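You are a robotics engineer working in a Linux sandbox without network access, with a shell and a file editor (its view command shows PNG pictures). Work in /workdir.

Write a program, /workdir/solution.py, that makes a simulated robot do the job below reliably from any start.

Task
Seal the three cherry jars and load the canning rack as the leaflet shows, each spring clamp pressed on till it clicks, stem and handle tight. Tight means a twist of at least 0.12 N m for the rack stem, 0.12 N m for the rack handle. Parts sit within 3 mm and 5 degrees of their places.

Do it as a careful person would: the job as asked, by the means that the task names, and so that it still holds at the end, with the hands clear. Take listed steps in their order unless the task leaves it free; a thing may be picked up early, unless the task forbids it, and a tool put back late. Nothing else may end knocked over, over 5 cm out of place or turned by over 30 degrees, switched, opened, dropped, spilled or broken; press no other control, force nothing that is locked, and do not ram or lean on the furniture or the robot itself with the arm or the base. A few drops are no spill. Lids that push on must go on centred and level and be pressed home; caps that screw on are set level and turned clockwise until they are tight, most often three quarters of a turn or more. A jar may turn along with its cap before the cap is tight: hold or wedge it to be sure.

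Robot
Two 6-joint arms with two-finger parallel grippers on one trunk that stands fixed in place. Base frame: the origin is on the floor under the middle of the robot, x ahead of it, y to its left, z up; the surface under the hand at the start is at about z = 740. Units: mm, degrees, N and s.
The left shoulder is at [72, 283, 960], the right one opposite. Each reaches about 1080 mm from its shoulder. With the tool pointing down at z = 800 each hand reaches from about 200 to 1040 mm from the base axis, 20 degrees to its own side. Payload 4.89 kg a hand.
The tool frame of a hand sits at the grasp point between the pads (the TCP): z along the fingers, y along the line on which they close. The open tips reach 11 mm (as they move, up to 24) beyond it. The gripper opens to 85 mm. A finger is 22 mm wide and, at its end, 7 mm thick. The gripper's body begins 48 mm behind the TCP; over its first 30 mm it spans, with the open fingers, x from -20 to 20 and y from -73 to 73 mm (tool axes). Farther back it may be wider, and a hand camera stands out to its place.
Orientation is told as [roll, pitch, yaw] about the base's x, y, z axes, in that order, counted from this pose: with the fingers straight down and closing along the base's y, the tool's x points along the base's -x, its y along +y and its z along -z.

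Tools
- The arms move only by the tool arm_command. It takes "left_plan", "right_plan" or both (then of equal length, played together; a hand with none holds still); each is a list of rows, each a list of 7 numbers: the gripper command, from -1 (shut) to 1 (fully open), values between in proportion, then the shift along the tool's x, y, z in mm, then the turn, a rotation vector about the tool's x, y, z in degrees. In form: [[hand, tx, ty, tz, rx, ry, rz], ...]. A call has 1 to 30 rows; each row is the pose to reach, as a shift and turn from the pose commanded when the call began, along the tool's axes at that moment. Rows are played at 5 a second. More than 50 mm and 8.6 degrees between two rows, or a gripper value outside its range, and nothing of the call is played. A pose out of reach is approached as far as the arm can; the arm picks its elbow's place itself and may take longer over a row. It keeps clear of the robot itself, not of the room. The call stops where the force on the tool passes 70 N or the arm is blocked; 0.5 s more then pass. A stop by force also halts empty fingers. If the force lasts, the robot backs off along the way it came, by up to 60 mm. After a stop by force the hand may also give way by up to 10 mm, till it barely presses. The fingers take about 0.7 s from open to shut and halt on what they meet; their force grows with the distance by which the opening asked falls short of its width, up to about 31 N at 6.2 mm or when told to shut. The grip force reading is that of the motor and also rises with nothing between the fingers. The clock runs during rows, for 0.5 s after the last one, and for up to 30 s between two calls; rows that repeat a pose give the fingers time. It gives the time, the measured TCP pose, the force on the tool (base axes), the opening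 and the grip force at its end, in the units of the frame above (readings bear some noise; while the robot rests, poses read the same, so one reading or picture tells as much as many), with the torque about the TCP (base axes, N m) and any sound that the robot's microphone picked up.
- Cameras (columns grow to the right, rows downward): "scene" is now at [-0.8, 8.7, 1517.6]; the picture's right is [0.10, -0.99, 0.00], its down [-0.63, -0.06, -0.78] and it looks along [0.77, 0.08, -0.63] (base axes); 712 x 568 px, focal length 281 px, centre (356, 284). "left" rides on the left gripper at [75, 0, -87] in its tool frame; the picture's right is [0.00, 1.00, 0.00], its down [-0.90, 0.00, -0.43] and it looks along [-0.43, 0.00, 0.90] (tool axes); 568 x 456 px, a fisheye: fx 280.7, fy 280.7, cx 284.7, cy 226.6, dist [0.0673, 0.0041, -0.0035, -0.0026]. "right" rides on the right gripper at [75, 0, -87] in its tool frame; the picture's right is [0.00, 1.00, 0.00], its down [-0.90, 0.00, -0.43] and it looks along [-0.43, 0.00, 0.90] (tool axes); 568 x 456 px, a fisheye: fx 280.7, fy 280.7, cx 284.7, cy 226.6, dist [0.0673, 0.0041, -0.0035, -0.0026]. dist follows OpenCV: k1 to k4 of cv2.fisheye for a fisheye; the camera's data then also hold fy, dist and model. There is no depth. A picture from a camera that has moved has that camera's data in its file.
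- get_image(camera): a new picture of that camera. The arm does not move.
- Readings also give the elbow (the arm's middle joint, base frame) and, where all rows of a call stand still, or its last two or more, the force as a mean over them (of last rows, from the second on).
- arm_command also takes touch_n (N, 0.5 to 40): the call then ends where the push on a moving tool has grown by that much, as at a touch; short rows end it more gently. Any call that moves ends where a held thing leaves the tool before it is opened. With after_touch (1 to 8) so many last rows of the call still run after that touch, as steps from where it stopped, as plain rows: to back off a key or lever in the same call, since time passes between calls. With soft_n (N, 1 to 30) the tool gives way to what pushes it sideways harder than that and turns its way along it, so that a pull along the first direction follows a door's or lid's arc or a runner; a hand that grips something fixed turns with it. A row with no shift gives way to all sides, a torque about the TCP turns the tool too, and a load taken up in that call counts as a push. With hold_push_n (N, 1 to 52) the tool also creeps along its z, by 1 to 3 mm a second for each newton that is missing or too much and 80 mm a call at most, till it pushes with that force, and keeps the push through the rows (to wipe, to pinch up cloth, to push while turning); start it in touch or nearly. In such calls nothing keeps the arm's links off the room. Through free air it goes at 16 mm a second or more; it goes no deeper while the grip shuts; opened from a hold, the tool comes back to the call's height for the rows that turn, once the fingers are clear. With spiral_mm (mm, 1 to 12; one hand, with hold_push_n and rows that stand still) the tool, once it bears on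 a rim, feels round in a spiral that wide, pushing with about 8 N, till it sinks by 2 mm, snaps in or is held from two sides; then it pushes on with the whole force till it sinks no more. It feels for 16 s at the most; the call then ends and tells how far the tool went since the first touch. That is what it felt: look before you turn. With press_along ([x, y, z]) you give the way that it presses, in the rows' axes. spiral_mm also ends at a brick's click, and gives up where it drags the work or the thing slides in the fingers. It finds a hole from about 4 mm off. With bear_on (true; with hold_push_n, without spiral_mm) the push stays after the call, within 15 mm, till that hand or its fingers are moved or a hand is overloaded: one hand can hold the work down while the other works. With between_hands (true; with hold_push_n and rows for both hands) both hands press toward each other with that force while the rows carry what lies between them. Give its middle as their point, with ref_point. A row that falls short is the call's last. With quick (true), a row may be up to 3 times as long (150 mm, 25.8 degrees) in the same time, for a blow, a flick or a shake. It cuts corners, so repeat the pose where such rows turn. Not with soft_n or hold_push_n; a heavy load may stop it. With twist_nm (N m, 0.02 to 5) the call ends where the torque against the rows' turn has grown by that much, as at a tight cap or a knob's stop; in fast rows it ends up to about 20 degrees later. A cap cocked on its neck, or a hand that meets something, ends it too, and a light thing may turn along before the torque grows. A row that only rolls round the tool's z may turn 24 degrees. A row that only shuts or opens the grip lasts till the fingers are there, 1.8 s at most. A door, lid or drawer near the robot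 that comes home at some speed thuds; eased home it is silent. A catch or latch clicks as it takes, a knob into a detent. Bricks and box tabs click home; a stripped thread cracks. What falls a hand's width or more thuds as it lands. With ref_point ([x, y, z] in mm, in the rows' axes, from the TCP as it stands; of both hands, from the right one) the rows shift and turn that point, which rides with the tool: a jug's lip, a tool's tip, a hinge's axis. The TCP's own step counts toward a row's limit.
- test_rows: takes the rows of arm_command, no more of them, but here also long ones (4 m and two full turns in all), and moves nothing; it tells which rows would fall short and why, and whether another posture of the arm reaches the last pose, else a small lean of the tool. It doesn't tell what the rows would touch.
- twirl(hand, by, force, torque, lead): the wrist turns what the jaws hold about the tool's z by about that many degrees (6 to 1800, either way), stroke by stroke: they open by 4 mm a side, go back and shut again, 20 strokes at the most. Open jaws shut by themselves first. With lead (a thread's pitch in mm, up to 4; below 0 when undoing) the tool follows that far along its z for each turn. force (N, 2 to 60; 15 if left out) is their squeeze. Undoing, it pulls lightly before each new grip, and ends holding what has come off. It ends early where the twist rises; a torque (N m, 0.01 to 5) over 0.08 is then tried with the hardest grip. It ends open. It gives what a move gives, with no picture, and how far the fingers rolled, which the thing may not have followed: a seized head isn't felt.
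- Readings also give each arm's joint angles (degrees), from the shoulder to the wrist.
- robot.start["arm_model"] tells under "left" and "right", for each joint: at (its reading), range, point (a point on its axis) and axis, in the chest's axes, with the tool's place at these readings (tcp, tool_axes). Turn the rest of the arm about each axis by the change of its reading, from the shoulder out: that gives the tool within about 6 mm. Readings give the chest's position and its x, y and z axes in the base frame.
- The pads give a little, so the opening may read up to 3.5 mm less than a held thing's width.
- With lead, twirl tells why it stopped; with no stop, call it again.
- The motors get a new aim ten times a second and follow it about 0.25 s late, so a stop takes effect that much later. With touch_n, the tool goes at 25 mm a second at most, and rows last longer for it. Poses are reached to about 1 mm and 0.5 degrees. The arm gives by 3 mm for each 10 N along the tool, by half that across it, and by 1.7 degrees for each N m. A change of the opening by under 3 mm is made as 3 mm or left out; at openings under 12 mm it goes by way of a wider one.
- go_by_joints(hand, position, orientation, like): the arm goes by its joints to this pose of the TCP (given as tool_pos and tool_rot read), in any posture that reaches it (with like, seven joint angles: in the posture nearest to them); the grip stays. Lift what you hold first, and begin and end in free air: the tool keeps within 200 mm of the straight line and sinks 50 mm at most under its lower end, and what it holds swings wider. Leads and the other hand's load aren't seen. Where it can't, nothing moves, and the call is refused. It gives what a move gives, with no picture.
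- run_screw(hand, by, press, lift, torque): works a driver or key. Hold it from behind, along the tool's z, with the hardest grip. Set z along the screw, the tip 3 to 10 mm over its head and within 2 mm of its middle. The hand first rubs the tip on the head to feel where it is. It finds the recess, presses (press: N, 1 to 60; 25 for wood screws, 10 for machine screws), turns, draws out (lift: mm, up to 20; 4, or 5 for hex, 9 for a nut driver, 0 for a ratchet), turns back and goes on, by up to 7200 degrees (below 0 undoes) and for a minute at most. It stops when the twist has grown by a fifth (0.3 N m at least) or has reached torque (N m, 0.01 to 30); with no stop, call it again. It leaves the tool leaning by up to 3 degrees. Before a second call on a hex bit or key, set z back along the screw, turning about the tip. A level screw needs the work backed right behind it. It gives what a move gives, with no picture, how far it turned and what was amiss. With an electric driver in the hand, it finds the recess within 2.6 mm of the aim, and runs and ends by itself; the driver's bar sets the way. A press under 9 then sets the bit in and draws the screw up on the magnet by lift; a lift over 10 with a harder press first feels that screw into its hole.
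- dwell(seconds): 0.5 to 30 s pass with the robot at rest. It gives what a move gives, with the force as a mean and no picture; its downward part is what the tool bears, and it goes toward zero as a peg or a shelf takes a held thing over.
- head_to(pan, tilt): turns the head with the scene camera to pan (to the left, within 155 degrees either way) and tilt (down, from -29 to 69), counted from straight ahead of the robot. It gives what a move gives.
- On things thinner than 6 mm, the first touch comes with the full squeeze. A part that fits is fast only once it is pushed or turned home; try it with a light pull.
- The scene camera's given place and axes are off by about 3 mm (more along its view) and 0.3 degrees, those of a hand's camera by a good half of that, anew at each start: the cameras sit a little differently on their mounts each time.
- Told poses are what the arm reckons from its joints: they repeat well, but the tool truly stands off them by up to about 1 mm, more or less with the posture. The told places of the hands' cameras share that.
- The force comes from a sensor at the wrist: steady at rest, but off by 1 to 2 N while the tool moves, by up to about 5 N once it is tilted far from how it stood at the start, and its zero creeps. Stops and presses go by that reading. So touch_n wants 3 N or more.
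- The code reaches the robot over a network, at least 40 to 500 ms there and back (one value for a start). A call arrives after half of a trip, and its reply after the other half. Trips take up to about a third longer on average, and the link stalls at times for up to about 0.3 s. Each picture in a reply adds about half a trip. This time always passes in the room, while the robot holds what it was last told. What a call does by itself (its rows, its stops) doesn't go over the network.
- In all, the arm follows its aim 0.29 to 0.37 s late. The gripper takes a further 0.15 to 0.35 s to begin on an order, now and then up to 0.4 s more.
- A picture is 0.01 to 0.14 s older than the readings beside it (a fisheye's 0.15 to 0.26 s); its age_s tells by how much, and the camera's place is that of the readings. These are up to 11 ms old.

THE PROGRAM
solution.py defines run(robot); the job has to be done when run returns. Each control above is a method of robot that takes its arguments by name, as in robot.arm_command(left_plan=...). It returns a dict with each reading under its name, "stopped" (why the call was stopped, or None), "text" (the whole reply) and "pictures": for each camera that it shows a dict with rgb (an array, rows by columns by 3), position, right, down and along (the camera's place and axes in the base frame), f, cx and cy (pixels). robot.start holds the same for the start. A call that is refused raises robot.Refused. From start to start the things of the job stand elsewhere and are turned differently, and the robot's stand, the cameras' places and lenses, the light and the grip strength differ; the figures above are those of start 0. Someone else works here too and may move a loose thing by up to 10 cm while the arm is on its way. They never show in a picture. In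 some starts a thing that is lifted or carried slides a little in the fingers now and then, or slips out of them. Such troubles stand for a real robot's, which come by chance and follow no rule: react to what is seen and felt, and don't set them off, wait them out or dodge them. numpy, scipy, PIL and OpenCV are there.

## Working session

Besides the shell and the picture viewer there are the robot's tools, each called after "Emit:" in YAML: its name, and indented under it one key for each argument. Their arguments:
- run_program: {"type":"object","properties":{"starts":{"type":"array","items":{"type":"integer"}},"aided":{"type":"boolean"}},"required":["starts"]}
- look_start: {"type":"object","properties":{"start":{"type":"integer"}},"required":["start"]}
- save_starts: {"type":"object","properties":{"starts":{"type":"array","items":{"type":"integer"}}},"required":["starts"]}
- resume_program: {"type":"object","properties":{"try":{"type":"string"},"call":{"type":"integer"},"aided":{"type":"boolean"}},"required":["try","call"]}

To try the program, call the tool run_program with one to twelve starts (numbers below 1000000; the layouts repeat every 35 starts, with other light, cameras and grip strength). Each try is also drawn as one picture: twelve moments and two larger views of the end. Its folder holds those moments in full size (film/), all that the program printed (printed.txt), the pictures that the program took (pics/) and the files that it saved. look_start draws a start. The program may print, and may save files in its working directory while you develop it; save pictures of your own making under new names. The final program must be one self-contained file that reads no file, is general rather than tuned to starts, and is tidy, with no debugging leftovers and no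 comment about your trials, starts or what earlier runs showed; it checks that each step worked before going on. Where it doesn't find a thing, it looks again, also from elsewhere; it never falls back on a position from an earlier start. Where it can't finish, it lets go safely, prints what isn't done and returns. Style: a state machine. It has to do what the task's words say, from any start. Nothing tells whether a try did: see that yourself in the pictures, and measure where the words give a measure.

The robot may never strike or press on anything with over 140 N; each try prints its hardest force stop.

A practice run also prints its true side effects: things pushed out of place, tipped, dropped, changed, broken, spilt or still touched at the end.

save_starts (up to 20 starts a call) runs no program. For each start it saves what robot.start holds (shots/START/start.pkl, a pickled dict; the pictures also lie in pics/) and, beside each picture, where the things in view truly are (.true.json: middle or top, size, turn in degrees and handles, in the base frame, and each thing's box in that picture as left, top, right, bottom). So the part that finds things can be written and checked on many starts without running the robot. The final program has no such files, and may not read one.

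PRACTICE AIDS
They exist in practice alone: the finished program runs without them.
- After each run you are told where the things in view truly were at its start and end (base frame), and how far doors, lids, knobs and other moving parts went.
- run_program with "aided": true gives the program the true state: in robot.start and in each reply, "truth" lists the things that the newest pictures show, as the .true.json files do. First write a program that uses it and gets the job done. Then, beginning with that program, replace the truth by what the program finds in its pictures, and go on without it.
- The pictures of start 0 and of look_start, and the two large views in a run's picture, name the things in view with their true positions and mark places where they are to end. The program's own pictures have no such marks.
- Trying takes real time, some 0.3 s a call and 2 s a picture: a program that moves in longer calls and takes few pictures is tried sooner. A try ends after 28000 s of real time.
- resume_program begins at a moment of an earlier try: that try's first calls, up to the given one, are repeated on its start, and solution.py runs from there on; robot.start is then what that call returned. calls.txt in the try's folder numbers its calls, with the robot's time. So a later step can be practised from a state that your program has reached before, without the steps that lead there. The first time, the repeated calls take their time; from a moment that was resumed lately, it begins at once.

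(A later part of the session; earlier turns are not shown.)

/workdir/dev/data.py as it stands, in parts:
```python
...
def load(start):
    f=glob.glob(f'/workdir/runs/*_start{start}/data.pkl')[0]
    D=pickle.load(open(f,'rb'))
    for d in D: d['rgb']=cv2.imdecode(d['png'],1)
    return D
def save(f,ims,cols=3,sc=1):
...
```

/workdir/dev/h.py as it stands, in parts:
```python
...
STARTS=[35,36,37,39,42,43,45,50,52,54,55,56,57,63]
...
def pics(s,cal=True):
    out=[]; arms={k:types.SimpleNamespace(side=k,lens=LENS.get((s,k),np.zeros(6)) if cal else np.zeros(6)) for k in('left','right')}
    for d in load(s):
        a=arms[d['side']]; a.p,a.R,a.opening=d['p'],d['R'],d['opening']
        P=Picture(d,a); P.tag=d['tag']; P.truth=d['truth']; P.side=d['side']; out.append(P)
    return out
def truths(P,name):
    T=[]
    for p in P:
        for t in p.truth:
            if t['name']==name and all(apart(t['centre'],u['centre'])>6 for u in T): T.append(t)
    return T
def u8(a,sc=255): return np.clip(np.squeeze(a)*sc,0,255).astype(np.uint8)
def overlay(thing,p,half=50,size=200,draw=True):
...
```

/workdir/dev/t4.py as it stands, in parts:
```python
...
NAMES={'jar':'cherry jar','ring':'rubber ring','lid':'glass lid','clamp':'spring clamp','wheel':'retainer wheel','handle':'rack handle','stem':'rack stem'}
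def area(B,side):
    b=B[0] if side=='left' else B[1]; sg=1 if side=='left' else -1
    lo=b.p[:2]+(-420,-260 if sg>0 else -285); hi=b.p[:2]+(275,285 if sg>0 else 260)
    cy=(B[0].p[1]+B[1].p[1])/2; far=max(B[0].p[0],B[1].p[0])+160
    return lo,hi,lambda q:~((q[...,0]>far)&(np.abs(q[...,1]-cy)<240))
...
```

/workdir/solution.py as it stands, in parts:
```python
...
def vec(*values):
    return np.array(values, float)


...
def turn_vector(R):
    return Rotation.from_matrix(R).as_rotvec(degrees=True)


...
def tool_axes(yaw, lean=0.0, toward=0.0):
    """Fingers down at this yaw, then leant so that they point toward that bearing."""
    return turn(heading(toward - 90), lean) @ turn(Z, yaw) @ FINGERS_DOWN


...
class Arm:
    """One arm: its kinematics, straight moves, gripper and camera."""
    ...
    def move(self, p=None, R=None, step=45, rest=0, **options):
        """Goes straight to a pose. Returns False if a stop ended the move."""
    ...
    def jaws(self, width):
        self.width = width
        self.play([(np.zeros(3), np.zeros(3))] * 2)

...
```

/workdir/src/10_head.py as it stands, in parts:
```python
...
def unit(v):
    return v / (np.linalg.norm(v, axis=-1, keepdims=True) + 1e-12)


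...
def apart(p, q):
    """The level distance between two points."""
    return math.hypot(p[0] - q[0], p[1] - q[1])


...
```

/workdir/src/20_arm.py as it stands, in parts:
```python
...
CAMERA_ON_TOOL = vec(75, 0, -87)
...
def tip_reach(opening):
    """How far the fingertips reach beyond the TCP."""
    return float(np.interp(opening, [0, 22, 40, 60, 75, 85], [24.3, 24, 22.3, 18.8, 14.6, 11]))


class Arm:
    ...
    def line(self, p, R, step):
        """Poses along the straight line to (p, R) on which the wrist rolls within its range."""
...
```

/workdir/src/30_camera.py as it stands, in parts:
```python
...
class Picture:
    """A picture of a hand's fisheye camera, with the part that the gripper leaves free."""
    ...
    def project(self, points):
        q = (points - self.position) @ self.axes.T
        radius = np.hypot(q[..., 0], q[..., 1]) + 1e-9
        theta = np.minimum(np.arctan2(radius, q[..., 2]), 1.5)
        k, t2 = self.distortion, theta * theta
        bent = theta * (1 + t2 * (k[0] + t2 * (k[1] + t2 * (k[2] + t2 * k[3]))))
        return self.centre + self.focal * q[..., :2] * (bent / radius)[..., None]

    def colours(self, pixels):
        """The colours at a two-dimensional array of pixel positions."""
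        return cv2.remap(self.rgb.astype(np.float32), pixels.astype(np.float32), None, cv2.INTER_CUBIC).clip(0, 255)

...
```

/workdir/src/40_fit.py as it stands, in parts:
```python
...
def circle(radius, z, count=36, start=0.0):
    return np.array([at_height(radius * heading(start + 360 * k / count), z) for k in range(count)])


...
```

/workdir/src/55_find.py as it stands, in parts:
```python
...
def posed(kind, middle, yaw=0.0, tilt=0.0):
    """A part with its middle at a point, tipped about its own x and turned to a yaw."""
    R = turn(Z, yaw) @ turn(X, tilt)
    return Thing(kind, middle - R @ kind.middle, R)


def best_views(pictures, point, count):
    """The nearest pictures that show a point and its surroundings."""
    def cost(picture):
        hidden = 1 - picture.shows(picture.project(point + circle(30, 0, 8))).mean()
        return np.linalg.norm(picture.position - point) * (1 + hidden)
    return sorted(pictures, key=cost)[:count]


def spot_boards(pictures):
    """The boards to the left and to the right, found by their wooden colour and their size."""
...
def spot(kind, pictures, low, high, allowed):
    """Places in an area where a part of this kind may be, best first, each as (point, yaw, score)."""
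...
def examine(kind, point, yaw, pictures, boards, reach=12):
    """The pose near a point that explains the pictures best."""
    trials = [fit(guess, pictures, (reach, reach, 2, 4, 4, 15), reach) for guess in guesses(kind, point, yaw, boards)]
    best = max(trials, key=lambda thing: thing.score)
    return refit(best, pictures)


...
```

```bash
cd /workdir/dev; cat data.py mont.py; time python3 t5.py clamp 2>&1 | cut -c1-600
```

```text
import pickle,cv2,glob,numpy as np
def load(start):
    f=glob.glob(f'/workdir/runs/*_start{start}/data.pkl')[0]
    D=pickle.load(open(f,'rb'))
    for d in D: d['rgb']=cv2.imdecode(d['png'],1)
    return D
def save(f,ims,cols=3,sc=1):
    if not isinstance(ims,list): ims=[ims]
    ims=[cv2.resize(i,None,fx=sc,fy=sc,interpolation=cv2.INTER_AREA if sc<1 else cv2.INTER_CUBIC) if sc!=1 else i for i in ims]
    h=max(i.shape[0] for i in ims); w=max(i.shape[1] for i in ims); cols=min(cols,len(ims))
    M=np.zeros(((len(ims)+cols-1)//cols*h,cols*w,3),np.uint8)
    for k,i in enumerate(ims):
        if i.ndim==2: i=np.dstack([i]*3)
        M[k//cols*h:k//cols*h+i.shape[0],k%cols*w:k%cols*w+i.shape[1]]=i
    cv2.imwrite(f,M[:,:,::-1])
import sys,cv2,numpy as np
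# usage: mont.py out cols scale rot files...
out,cols,sc,rot=sys.argv[1],int(sys.argv[2]),float(sys.argv[3]),int(sys.argv[4])
ims=[]
for f in sys.argv[5:]:
    crop=None
    if '@' in f: f,c=f.split('@'); crop=list(map(int,c.split(',')))
    im=cv2.imread(f)
    if crop: im=im[crop[1]:crop[3],crop[0]:crop[2]]
    if rot: im=im[::-1,::-1]
    im=cv2.resize(im,None,fx=sc,fy=sc,interpolation=cv2.INTER_CUBIC if sc>1 else cv2.INTER_AREA)
    cv2.putText(im,f.split('/')[-1][:-4],(3,14),0,0.45,(255,0,255),1)
    ims.append(im)
h=max(i.shape[0] for i in ims); w=max(i.shape[1] for i in ims)
rows=(len(ims)+cols-1)//cols
M=np.zeros((rows*h,cols*w,3),np.uint8)
for k,i in enumerate(ims): M[k//cols*h:k//cols*h+i.shape[0],k%cols*w:k%cols*w+i.shape[1]]=i
cv2.imwrite(out,M)
35 clamp t90 sv 0.14/0.55 e[-1  3  4] t93 | close 0.53 e[-0.6  1.8  0.7] t87 dyaw -0 0.2s
36 clamp t90 sv 0.15/0.65 e[-1  2  2] t94 | close 0.53 e[0.4 2.3 0.7] t90 dyaw 0 0.1s
36 clamp t90 sv 0.15/0.57 e[0 0 1] t91 | close 0.55 e[-0.2  0.7  0.4] t87 dyaw 1 0.1s
36 clamp t91 sv 0.10/0.67 e[0 2 0] t92 | close 0.68 e[-0.3  2.1  2. ] t88 dyaw -0 0.1s
37 clamp t81 sv 0.15/0.57 e[-1  1  0] t80 | close 0.60 e[-1.5  0.7  2.8] t80 dyaw -0 0.5s
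37 clamp t90 sv 0.14/0.50 e[-1  0 -1] t92 | close 0.51 e[-1.6  0.4  0.8] t89 dyaw 0 0.1s
37 clamp t90 sv 0.14/0.47 e[0 2 2] t91 | close 0.55 e[-0.5  0.9  2.6] t94 dyaw -1 0.1s
39 clamp t0 sv 0.16/0.69 e[ 0 -2  1] t1 | close 0.69 e[-0.7 -0.7  1.7] t1 dyaw 0 0.4s
39 clamp t109 sv 0.13/0.65 e[ 0 -1  3] t111 | close 0.63 e[-0.9 -1.2  4.2] t111 dyaw 1 0.2s
39 clamp t90 sv 0.13/0.51 e[-1  0  1] t91 | close 0.57 e[-0.9 -0.5  2.4] t92 dyaw -1 0.1s
42 clamp t90 sv 0.12/0.42 e[ 0 -1  0] t91 | close 0.48 e[-0.4 -0.9  2.4] t88 dyaw 2 0.1s
42 clamp t90 sv 0.11/0.47 e[ 0 -2  1] t92 | close 0.55 e[-0.8 -1.1  2.6] t91 dyaw 0 0.1s
43 clamp t90 sv 0.14/0.48 e[0 1 1] t88 | close 0.43 e[0.  1.  1.4] t91 dyaw -1 0.2s
43 clamp t90 sv 0.13/0.44 e[2 1 2] t93 | close 0.49 e[2.1 1.1 2. ] t91 dyaw 2 0.1s
43 clamp t90 sv 0.10/0.45 e[1 2 2] t93 | close 0.56 e[1.2 0.8 2. ] t88 dyaw 2 0.2s
45 clamp t90 sv 0.14/0.41 e[-1  1  1] t91 | close 0.58 e[-0.3  1.2  1.6] t86 dyaw -1 0.1s
45 clamp t90 sv 0.12/0.45 e[-2  0  2] t94 | close 0.51 e[-1.3 -0.1  1.7] t89 dyaw -1 0.1s
50 clamp t90 sv 0.13/0.46 e[-1  0  0] t88 | close 0.48 e[-1.5 -0.3  0.9] t87 dyaw -1 0.1s
50 clamp t90 sv 0.12/0.42 e[-1  0  1] t92 | close 0.51 e[-0.8  0.4  3.7] t85 dyaw -0 0.1s
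50 clamp t111 sv 0.12/0.48 e[-1  2  0] t114 | close 0.59 e[-1.4  1.3  0.1] t111 dyaw -1 0.3s
52 clamp t90 sv 0.14/0.55 e[-1  2  4] t91 | close 0.60 e[-1.5  2.2  2.2] t88 dyaw -0 0.1s
52 clamp t90 sv 0.14/0.45 e[1 3 2] t81 | close 0.58 e[0.1 2.4 1.4] t90 dyaw 0 0.1s
52 clamp t112 sv 0.13/0.57 e[1 1 2] t115 | close 0.63 e[-0.9  1.2  5.7] t114 dyaw -1 0.2s
54 clamp t91 sv 0.15/0.52 e[-1  0  3] t93 | close 0.50 e[-0.5  0.3  1.8] t90 dyaw 0 0.2s
54 clamp t90 sv 0.13/0.42 e[-2 -1  2] t90 | close 0.60 e[-1.9 -1.   3.2] t89 dyaw -0 0.1s
54 clamp t90 sv 0.10/0.42 e[-2  0  3] t94 | close 0.62 e[-1.6 -0.4  4.1] t97 dyaw 1 0.1s
55 clamp t90 sv 0.14/0.55 e[ 1 -1  0] t88 | close 0.53 e[ 1.3 -0.1  2.2] t93 dyaw 0 0.2s
55 clamp t9 sv 0.14/0.69 e[1 0 2] t8 | close 0.65 e[1.4 0.1 1.3] t7 dyaw 0 0.4s
55 clamp t90 sv 0.09/0.42 e[2 0 1] t91 | close 0.44 e[ 2.5 -0.2  1.8] t85 dyaw -1 0.1s
56 clamp t91 sv 0.18/0.60 e[-1  0  1] t93 | close 0.61 e[-2.8  0.9  5.5] t97 dyaw 1 0.1s
56 clamp t90 sv 0.17/0.52 e[-1  0  3] t93 | close 0.52 e[-0.1 -0.2  1.2] t89 dyaw 0 0.1s
56 clamp t91 sv 0.12/0.56 e[-1  0  1] t91 | close 0.58 e[-1.3  0.5  2.2] t87 dyaw -1 0.2s
57 clamp t90 sv 0.14/0.37 e[0 0 2] t92 | close 0.50 e[1.  0.8 0.5] t86 dyaw -1 0.2s
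57 clamp t90 sv 0.14/0.54 e[ 1 -1 -1] t91 | close 0.53 e[ 0.3 -0.9  1.3] t88 dyaw 0 0.1s
63 clamp t90 sv 0.14/0.45 e[-2 -2  1] t88 | close 0.65 e[-1.7 -2.1  2.4] t88 dyaw -0 0.1s
63 clamp t97 sv 0.12/0.63 e[-1 -1  0] t97 | close 0.55 e[-0.9 -0.5 -0.2] t92 dyaw 0 0.2s
35:1/3 false 0.11/0.32 0.10/0.31; 36:3/3 false 0.13/0.31 0.11/0.29; 37:3/3 false 0.12/0.32 0.09/0.31; 39:3/3 false 0.09/0.24 0.09/0.24; 42:2/3 false 0.15/0.50 0.16/0.50; 43:3/3 false 0.12/0.45 0.08/0.31; 45:2/3 false 0.10/0.24 0.09/0.22; 50:3/3 false 0.10/0.43 0.12/0.43; 52:3/3 false 0.10/0.47 0.12/0.46; 54:3/3 false 0.12/0.37 0.08/0.35; 55:3/3 false 0.10/0.45 0.12/0.45; 56:3/3 false 0.08/0.32 0.08/0.32; 57:2/3 false 0.13/0.46 0.13/0.43; 63:2/3 false 0.10/0.28 0.09/0.22
real	1m12.794s
user	1m54.046s
sys	0m1.266s
```

```bash
cd /workdir/dev; cat > t6.py <<'E'
from t4 import *
import multiprocessing as mp
cv2.setNumThreads(1)
def one(s):
    k=CLAMP
    P=pics(s); S=[p for p in P if p.tag=='survey']; B=spot_boards(S)
    S=[p for p in S if p.side=='right']
    F=spot(k,S,*area(B,'right')); T=truths(P,NAMES[k.name]); ims=[]; out=[]; res=[]
    for f in F[:20]:
        V=best_views(S,f[0],3); th=examine(k,f[0],f[1],V,B); res.append((th,f,V))
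    for t in T:
        m=[r for r in res if apart(r[0].middle,t['centre'])<8]
        if not m:
            out.append('%d MISS %s tilt %d yaw %d; spots %s'%(s,t['centre'],t['tilt'],t['yaw'],[(i,round(f[2],2),round(apart(f[0],t['centre'])),f[0][2]) for i,f in enumerate(F) if apart(f[0],t['centre'])<25]))
            th=posed(k,vec(*t['centre']),t['yaw'],t['tilt'])
            ims+=[overlay(th,v,60,170,False) for v in best_views(S,th.middle,3)]
    for th,f,V in res:
        d=min(apart(th.middle,t['centre']) for t in T)
        if d>8 and th.score>.38:
            out.append('%d FALSE %s tilt %d score %.2f d %.0f'%(s,th.middle,th.tilt,th.score,d)); 
            if d>30: ims+=[overlay(th,v,60,170) for v in V]
    return out,ims
if __name__=='__main__':
    with mp.Pool(2) as pool: R=pool.map(one,STARTS)
    print('\n'.join(l for r in R for l in r[0]))
    save('../v/a.png',[i for r in R for i in r[1]][:54],9)
E
time python3 t6.py
```

```text
35 MISS [756.0, -211.0, 768.0] tilt 0 yaw -88; spots []
39 FALSE [ 768.6 -233.2  764.8] tilt 1 score 0.40 d 23
42 MISS [698.0, -93.0, 755.0] tilt 90 yaw 19; spots [(20, 0.08, 3, np.float64(762.0)), (26, 0.08, 4, np.float64(754.0))]
42 FALSE [ 397.4 -448.7  762.6] tilt 0 score 0.50 d 466
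42 FALSE [ 397.6 -468.3  762.5] tilt 0 score 0.50 d 481
42 FALSE [ 395.7 -426.3  762.5] tilt 3 score 0.42 d 450
43 FALSE [ 693.7 -365.7  763.5] tilt 12 score 0.45 d 163
45 MISS [706.0, -207.0, 768.0] tilt 0 yaw 86; spots []
50 FALSE [ 408.5 -429.8  761.6] tilt 2 score 0.43 d 480
50 FALSE [ 434.  -428.3  762.4] tilt 2 score 0.41 d 460
50 FALSE [ 385.3 -430.   761.5] tilt 1 score 0.43 d 498
52 FALSE [ 415.9 -429.6  761.3] tilt 1 score 0.46 d 483
52 FALSE [ 391.7 -428.5  761.9] tilt 5 score 0.38 d 496
52 FALSE [ 441.2 -430.   761.4] tilt 3 score 0.47 d 471
55 FALSE [ 412.7 -429.6  762.5] tilt 1 score 0.45 d 421
55 FALSE [ 437.8 -428.3  762. ] tilt 4 score 0.44 d 406
55 FALSE [ 387.4 -429.6  762.2] tilt 1 score 0.45 d 436
56 FALSE [ 708.8 -429.3  770.4] tilt 5 score 0.38 d 129
57 FALSE [ 411.7 -430.   761.4] tilt 2 score 0.43 d 481
57 FALSE [ 389.2 -431.8  761.9] tilt 3 score 0.43 d 499
57 FALSE [ 443.6 -428.9  763.8] tilt 1 score 0.46 d 456
57 FALSE [ 461.8 -428.2  764. ] tilt 2 score 0.39 d 442
real	1m8.047s
user	1m57.072s
sys	0m1.426s
```

View /workdir/v/a.png

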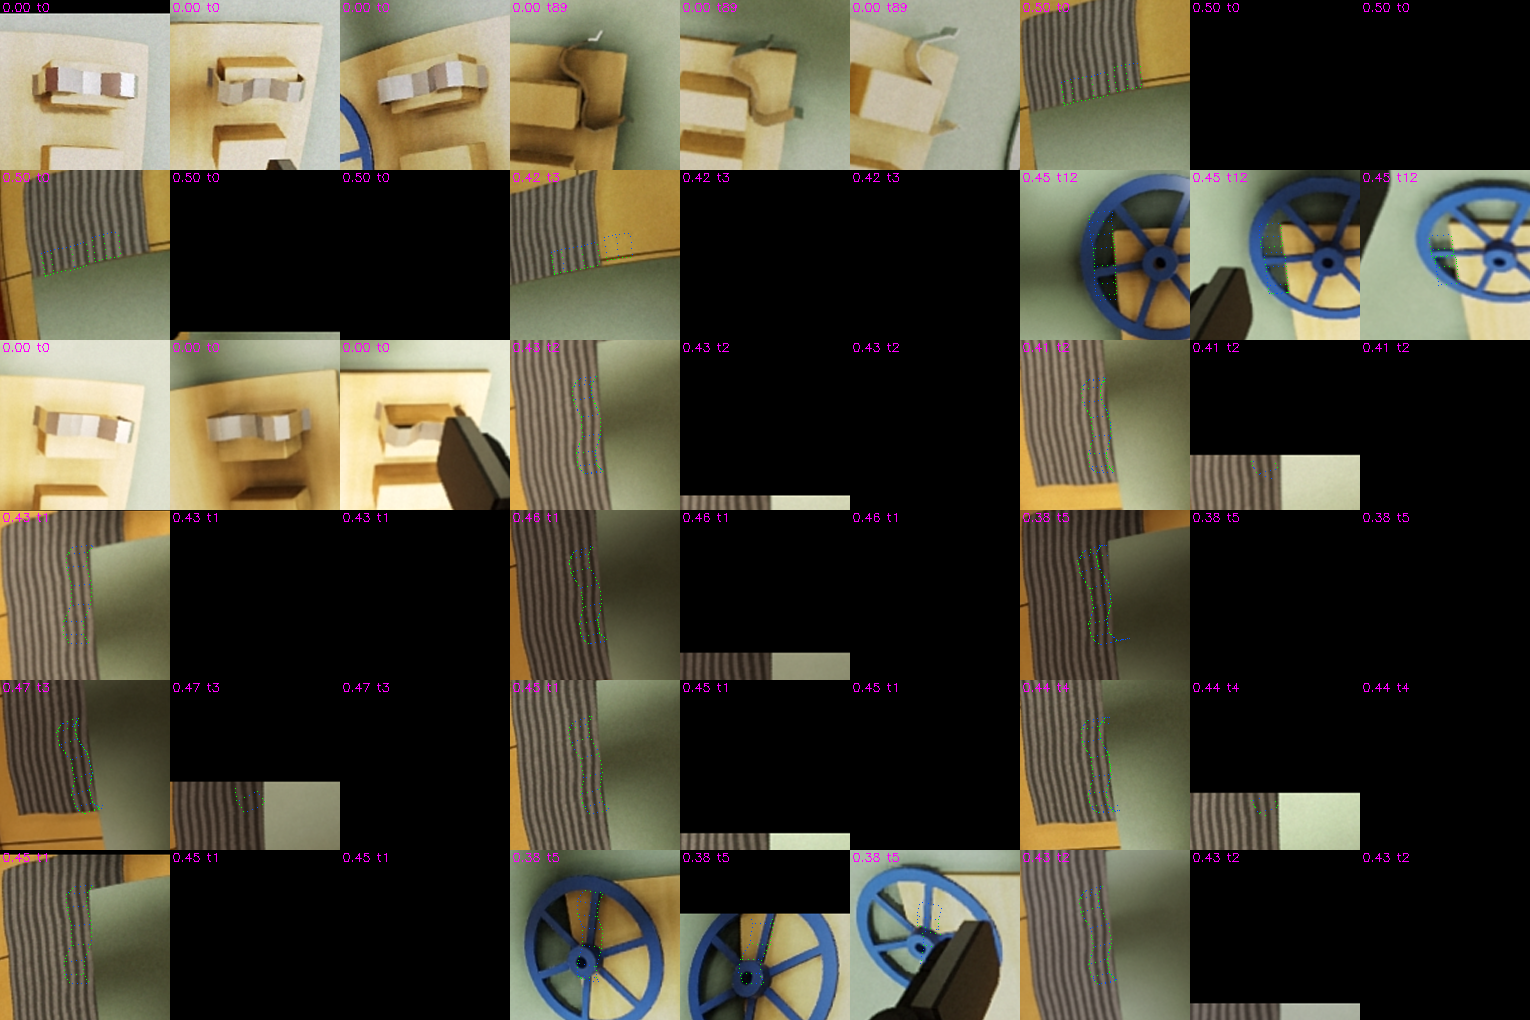

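```bash
cd /workdir
cat > exp/g.py <<'E'
import pickle
def run(robot):
    L,Rr=Arm(robot,'left'),Arm(robot,'right'); out=[]
    L.move(vec(600,260,950),tool_axes(90,55,-90),rest=2)
    for yaw,w in((0,85),(90,85),(90,30),(180-40,56)):
        Rr.move(vec(600,-30,830),tool_axes(yaw),rest=2); Rr.jaws(w)
        d=robot.get_image(camera='left')['pictures']['left']; out.append((d,L.p,L.R,Rr.p,Rr.R,Rr.opening))
    pickle.dump(out,open('g.pkl','wb'))
    Rr.move(vec(450,-400,1000),tool_axes(0))
    rng=np.random.default_rng(0)
    for k in range(5):
        p=vec(620,40,880)+rng.uniform(-50,50,3)*(1,1,0); R=tool_axes(rng.uniform(-150,120))
        L.move(p+rng.uniform(-60,60,3)*(1,1,0)+30*Z,R); L.move(p,R,rest=1); e=[]
        for i in range(5):
            e.append(np.round(L.p-p,1).tolist()); L.move(p,R)
        print(e,np.round(turn_vector(L.R@R.T),1))
        e=[]
        for i in range(3):
            L.move(p-Z*8*(i+1),R,step=3,touch_n=4); e.append(np.round(L.p-p+Z*8*(i+1),1).tolist())
        print('  down',e)
E
cat src/[1-6]* exp/g.py > solution.py
```

```text
(no output)
```

Emit:
run_program:
  starts: [6]

```text
start 6: the program ran to its end; ended at 94 s after 66 calls; force stops 0; side effects: none; picture: runs/021_start6/film.png
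truly, at the start (base frame, mm): canning rack middle [827.0, 24.0, 752.0], turned -98.0 degrees; cherry jar middle [700.0, 451.0, 785.0], turned -128.0 degrees; rubber ring middle [719.0, 346.0, 757.0], turned 180.0 degrees; glass lid middle [723.0, 258.0, 753.0], turned -90.0 degrees; cherry jar middle [823.0, 431.0, 785.0], turned -90.0 degrees; rubber ring middle [819.0, 346.0, 757.0], turned 180.0 degrees; glass lid middle [809.0, 231.0, 753.0], turned -149.0 degrees; cherry jar middle [960.0, 469.0, 785.0], turned 3.0 degrees; rubber ring middle [919.0, 346.0, 757.0], turned 180.0 degrees; glass lid middle [907.0, 221.0, 753.0], turned 54.0 degrees; retainer wheel middle [764.0, -345.0, 754.0], turned 81.0 degrees; spring clamp middle [715.0, -160.0, 768.0], turned -90.0 degrees; spring clamp middle [770.0, -160.0, 768.0], turned -90.0 degrees; spring clamp middle [910.0, -225.0, 755.0], turned -29.0 degrees; rack stem middle [925.0, -160.0, 802.0], turned -90.0 degrees; rack handle middle [912.0, -317.0, 764.0], turned 31.0 degrees
truly, at the end (base frame, mm): canning rack middle [827.0, 24.0, 752.0], turned -98.0 degrees; cherry jar middle [700.0, 451.0, 785.0], turned -128.0 degrees; rubber ring middle [719.0, 346.0, 757.0], turned 180.0 degrees; glass lid middle [723.0, 258.0, 753.0], turned -90.0 degrees; cherry jar middle [823.0, 431.0, 785.0], turned -90.0 degrees; rubber ring middle [819.0, 346.0, 757.0], turned 180.0 degrees; glass lid middle [809.0, 231.0, 753.0], turned -149.0 degrees; cherry jar middle [960.0, 469.0, 785.0], turned 3.0 degrees; rubber ring middle [919.0, 346.0, 757.0], turned 180.0 degrees; glass lid middle [907.0, 221.0, 753.0], turned 54.0 degrees; retainer wheel middle [764.0, -345.0, 754.0], turned 81.0 degrees; spring clamp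 middle [715.0, -160.0, 768.0], turned -90.0 degrees; spring clamp middle [770.0, -160.0, 768.0], turned -90.0 degrees; spring clamp middle [910.0, -225.0, 755.0], turned -29.0 degrees; rack stem middle [925.0, -160.0, 802.0], turned -90.0 degrees; rack handle middle [912.0, -317.0, 764.0], turned 31.0 degrees
[[-0.5, -0.3, 0.2], [0.8, -0.1, 0.2], [-0.3, 0.1, -0.1], [0.0, -0.1, 0.3], [-0.1, 0.0, 0.1]] [ 0.4 -0.3  0. ]
  down [[-0.9, 0.0, 0.0], [0.6, -0.3, 0.0], [-0.4, -0.3, 0.3]]
[[-0.1, 0.3, 0.1], [-0.1, 0.2, 0.2], [0.7, -0.1, -0.6], [-0.1, -0.5, 0.2], [-0.0, -0.4, 0.1]] [-0.1  0.4 -0.5]
  down [[0.1, -0.4, 0.4], [-0.2, 0.2, -0.3], [0.3, 0.2, 0.5]]
[[0.0, 0.2, -0.7], [-0.1, 0.2, 0.5], [-0.1, 0.2, 0.6], [-0.3, -0.9, -0.2], [0.9, 0.2, -0.5]] [ 0.   0.1 -0.1]
  down [[0.0, 0.1, 0.3], [-0.2, 0.2, -0.4], [-0.7, 0.1, 0.3]]
[[0.1, 0.0, -0.4], [-0.1, 0.1, 0.7], [-0.0, -0.2, -0.4], [-0.2, 0.0, -0.6], [0.9, 0.0, 0.7]] [ 0.1  0.3 -0.4]
  down [[-0.0, 0.0, -0.2], [0.1, -0.2, -0.5], [0.4, -0.4, 0.8]]
[[0.0, 0.6, -0.6], [-0.1, -0.4, -0.4], [0.0, -0.5, 0.6], [0.2, 0.7, -0.4], [0.2, -0.7, 0.6]] [ 0.  0. -0.]
  down [[-0.8, 0.7, 0.0], [0.5, -0.6, 0.2], [0.3, 0.7, 0.3]]
```

```bash
cd /workdir/dev; cat > t7.py <<'E'
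from h import *
D=pickle.load(open('../runs/021_start6/g.pkl','rb')); ims=[]
def boxes(o):
    tip,f=tip_reach(o),o/2; B=[]
    for s in(1,-1):
        B+=[box((-11,11),(s*f,s*(f+7.5)),(tip-38,tip)),box((-14,14),(s*(f-1),s*(f+28)),(tip-58,tip-35))]
    return B+[box((-20,20),(-73,73),(-78,-48)),box((-40,40),(-45,45),(-160,-78)),box((55,95),(-20,20),(-125,-85))]
for d,p,R,q,Q,o in D:
    a=types.SimpleNamespace(side='left',lens=np.zeros(6),p=p,R=R,opening=85); P=Picture(d,a)
    # level virtual pinhole view toward the right gripper
    c=q+Z*70; v=unit(c-P.position); r=unit(np.cross(v,Z)); dn=np.cross(v,r); dist=np.linalg.norm(c-P.position)
    g=(np.moveaxis(np.indices((520,520)),0,-1)-260)*.5
    im=P.colours(P.project(c+g[...,1:]*r+g[...,:1]*dn)).astype(np.uint8); im=u8((im/255.)**.55)
    def pr(x):
        w=x-P.position; return (np.stack([w@r,w@dn],-1)/(w@v)[...,None]*dist*2+260)
    for b in boxes(o):
        u=pr(q+b@Q.T).astype(int)
        for i in range(8):
            for k in(1,2,4):
                if i&k==0: cv2.line(im,tuple(map(int,u[i])),tuple(map(int,u[i|k])),(0,255,0),1)
    cv2.circle(im,tuple(map(int,pr(q+Q@CAMERA_ON_TOOL))),3,(255,0,0),-1)
    ims.append(im); print(P.position)
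save('../v/a.png',ims,2)
E
python3 t7.py
```

```text
[ 600.   288.2 1062.4]
[ 600.   288.1 1062.4]
[ 600.   288.1 1062.4]
[ 600.   288.1 1062.4]
```

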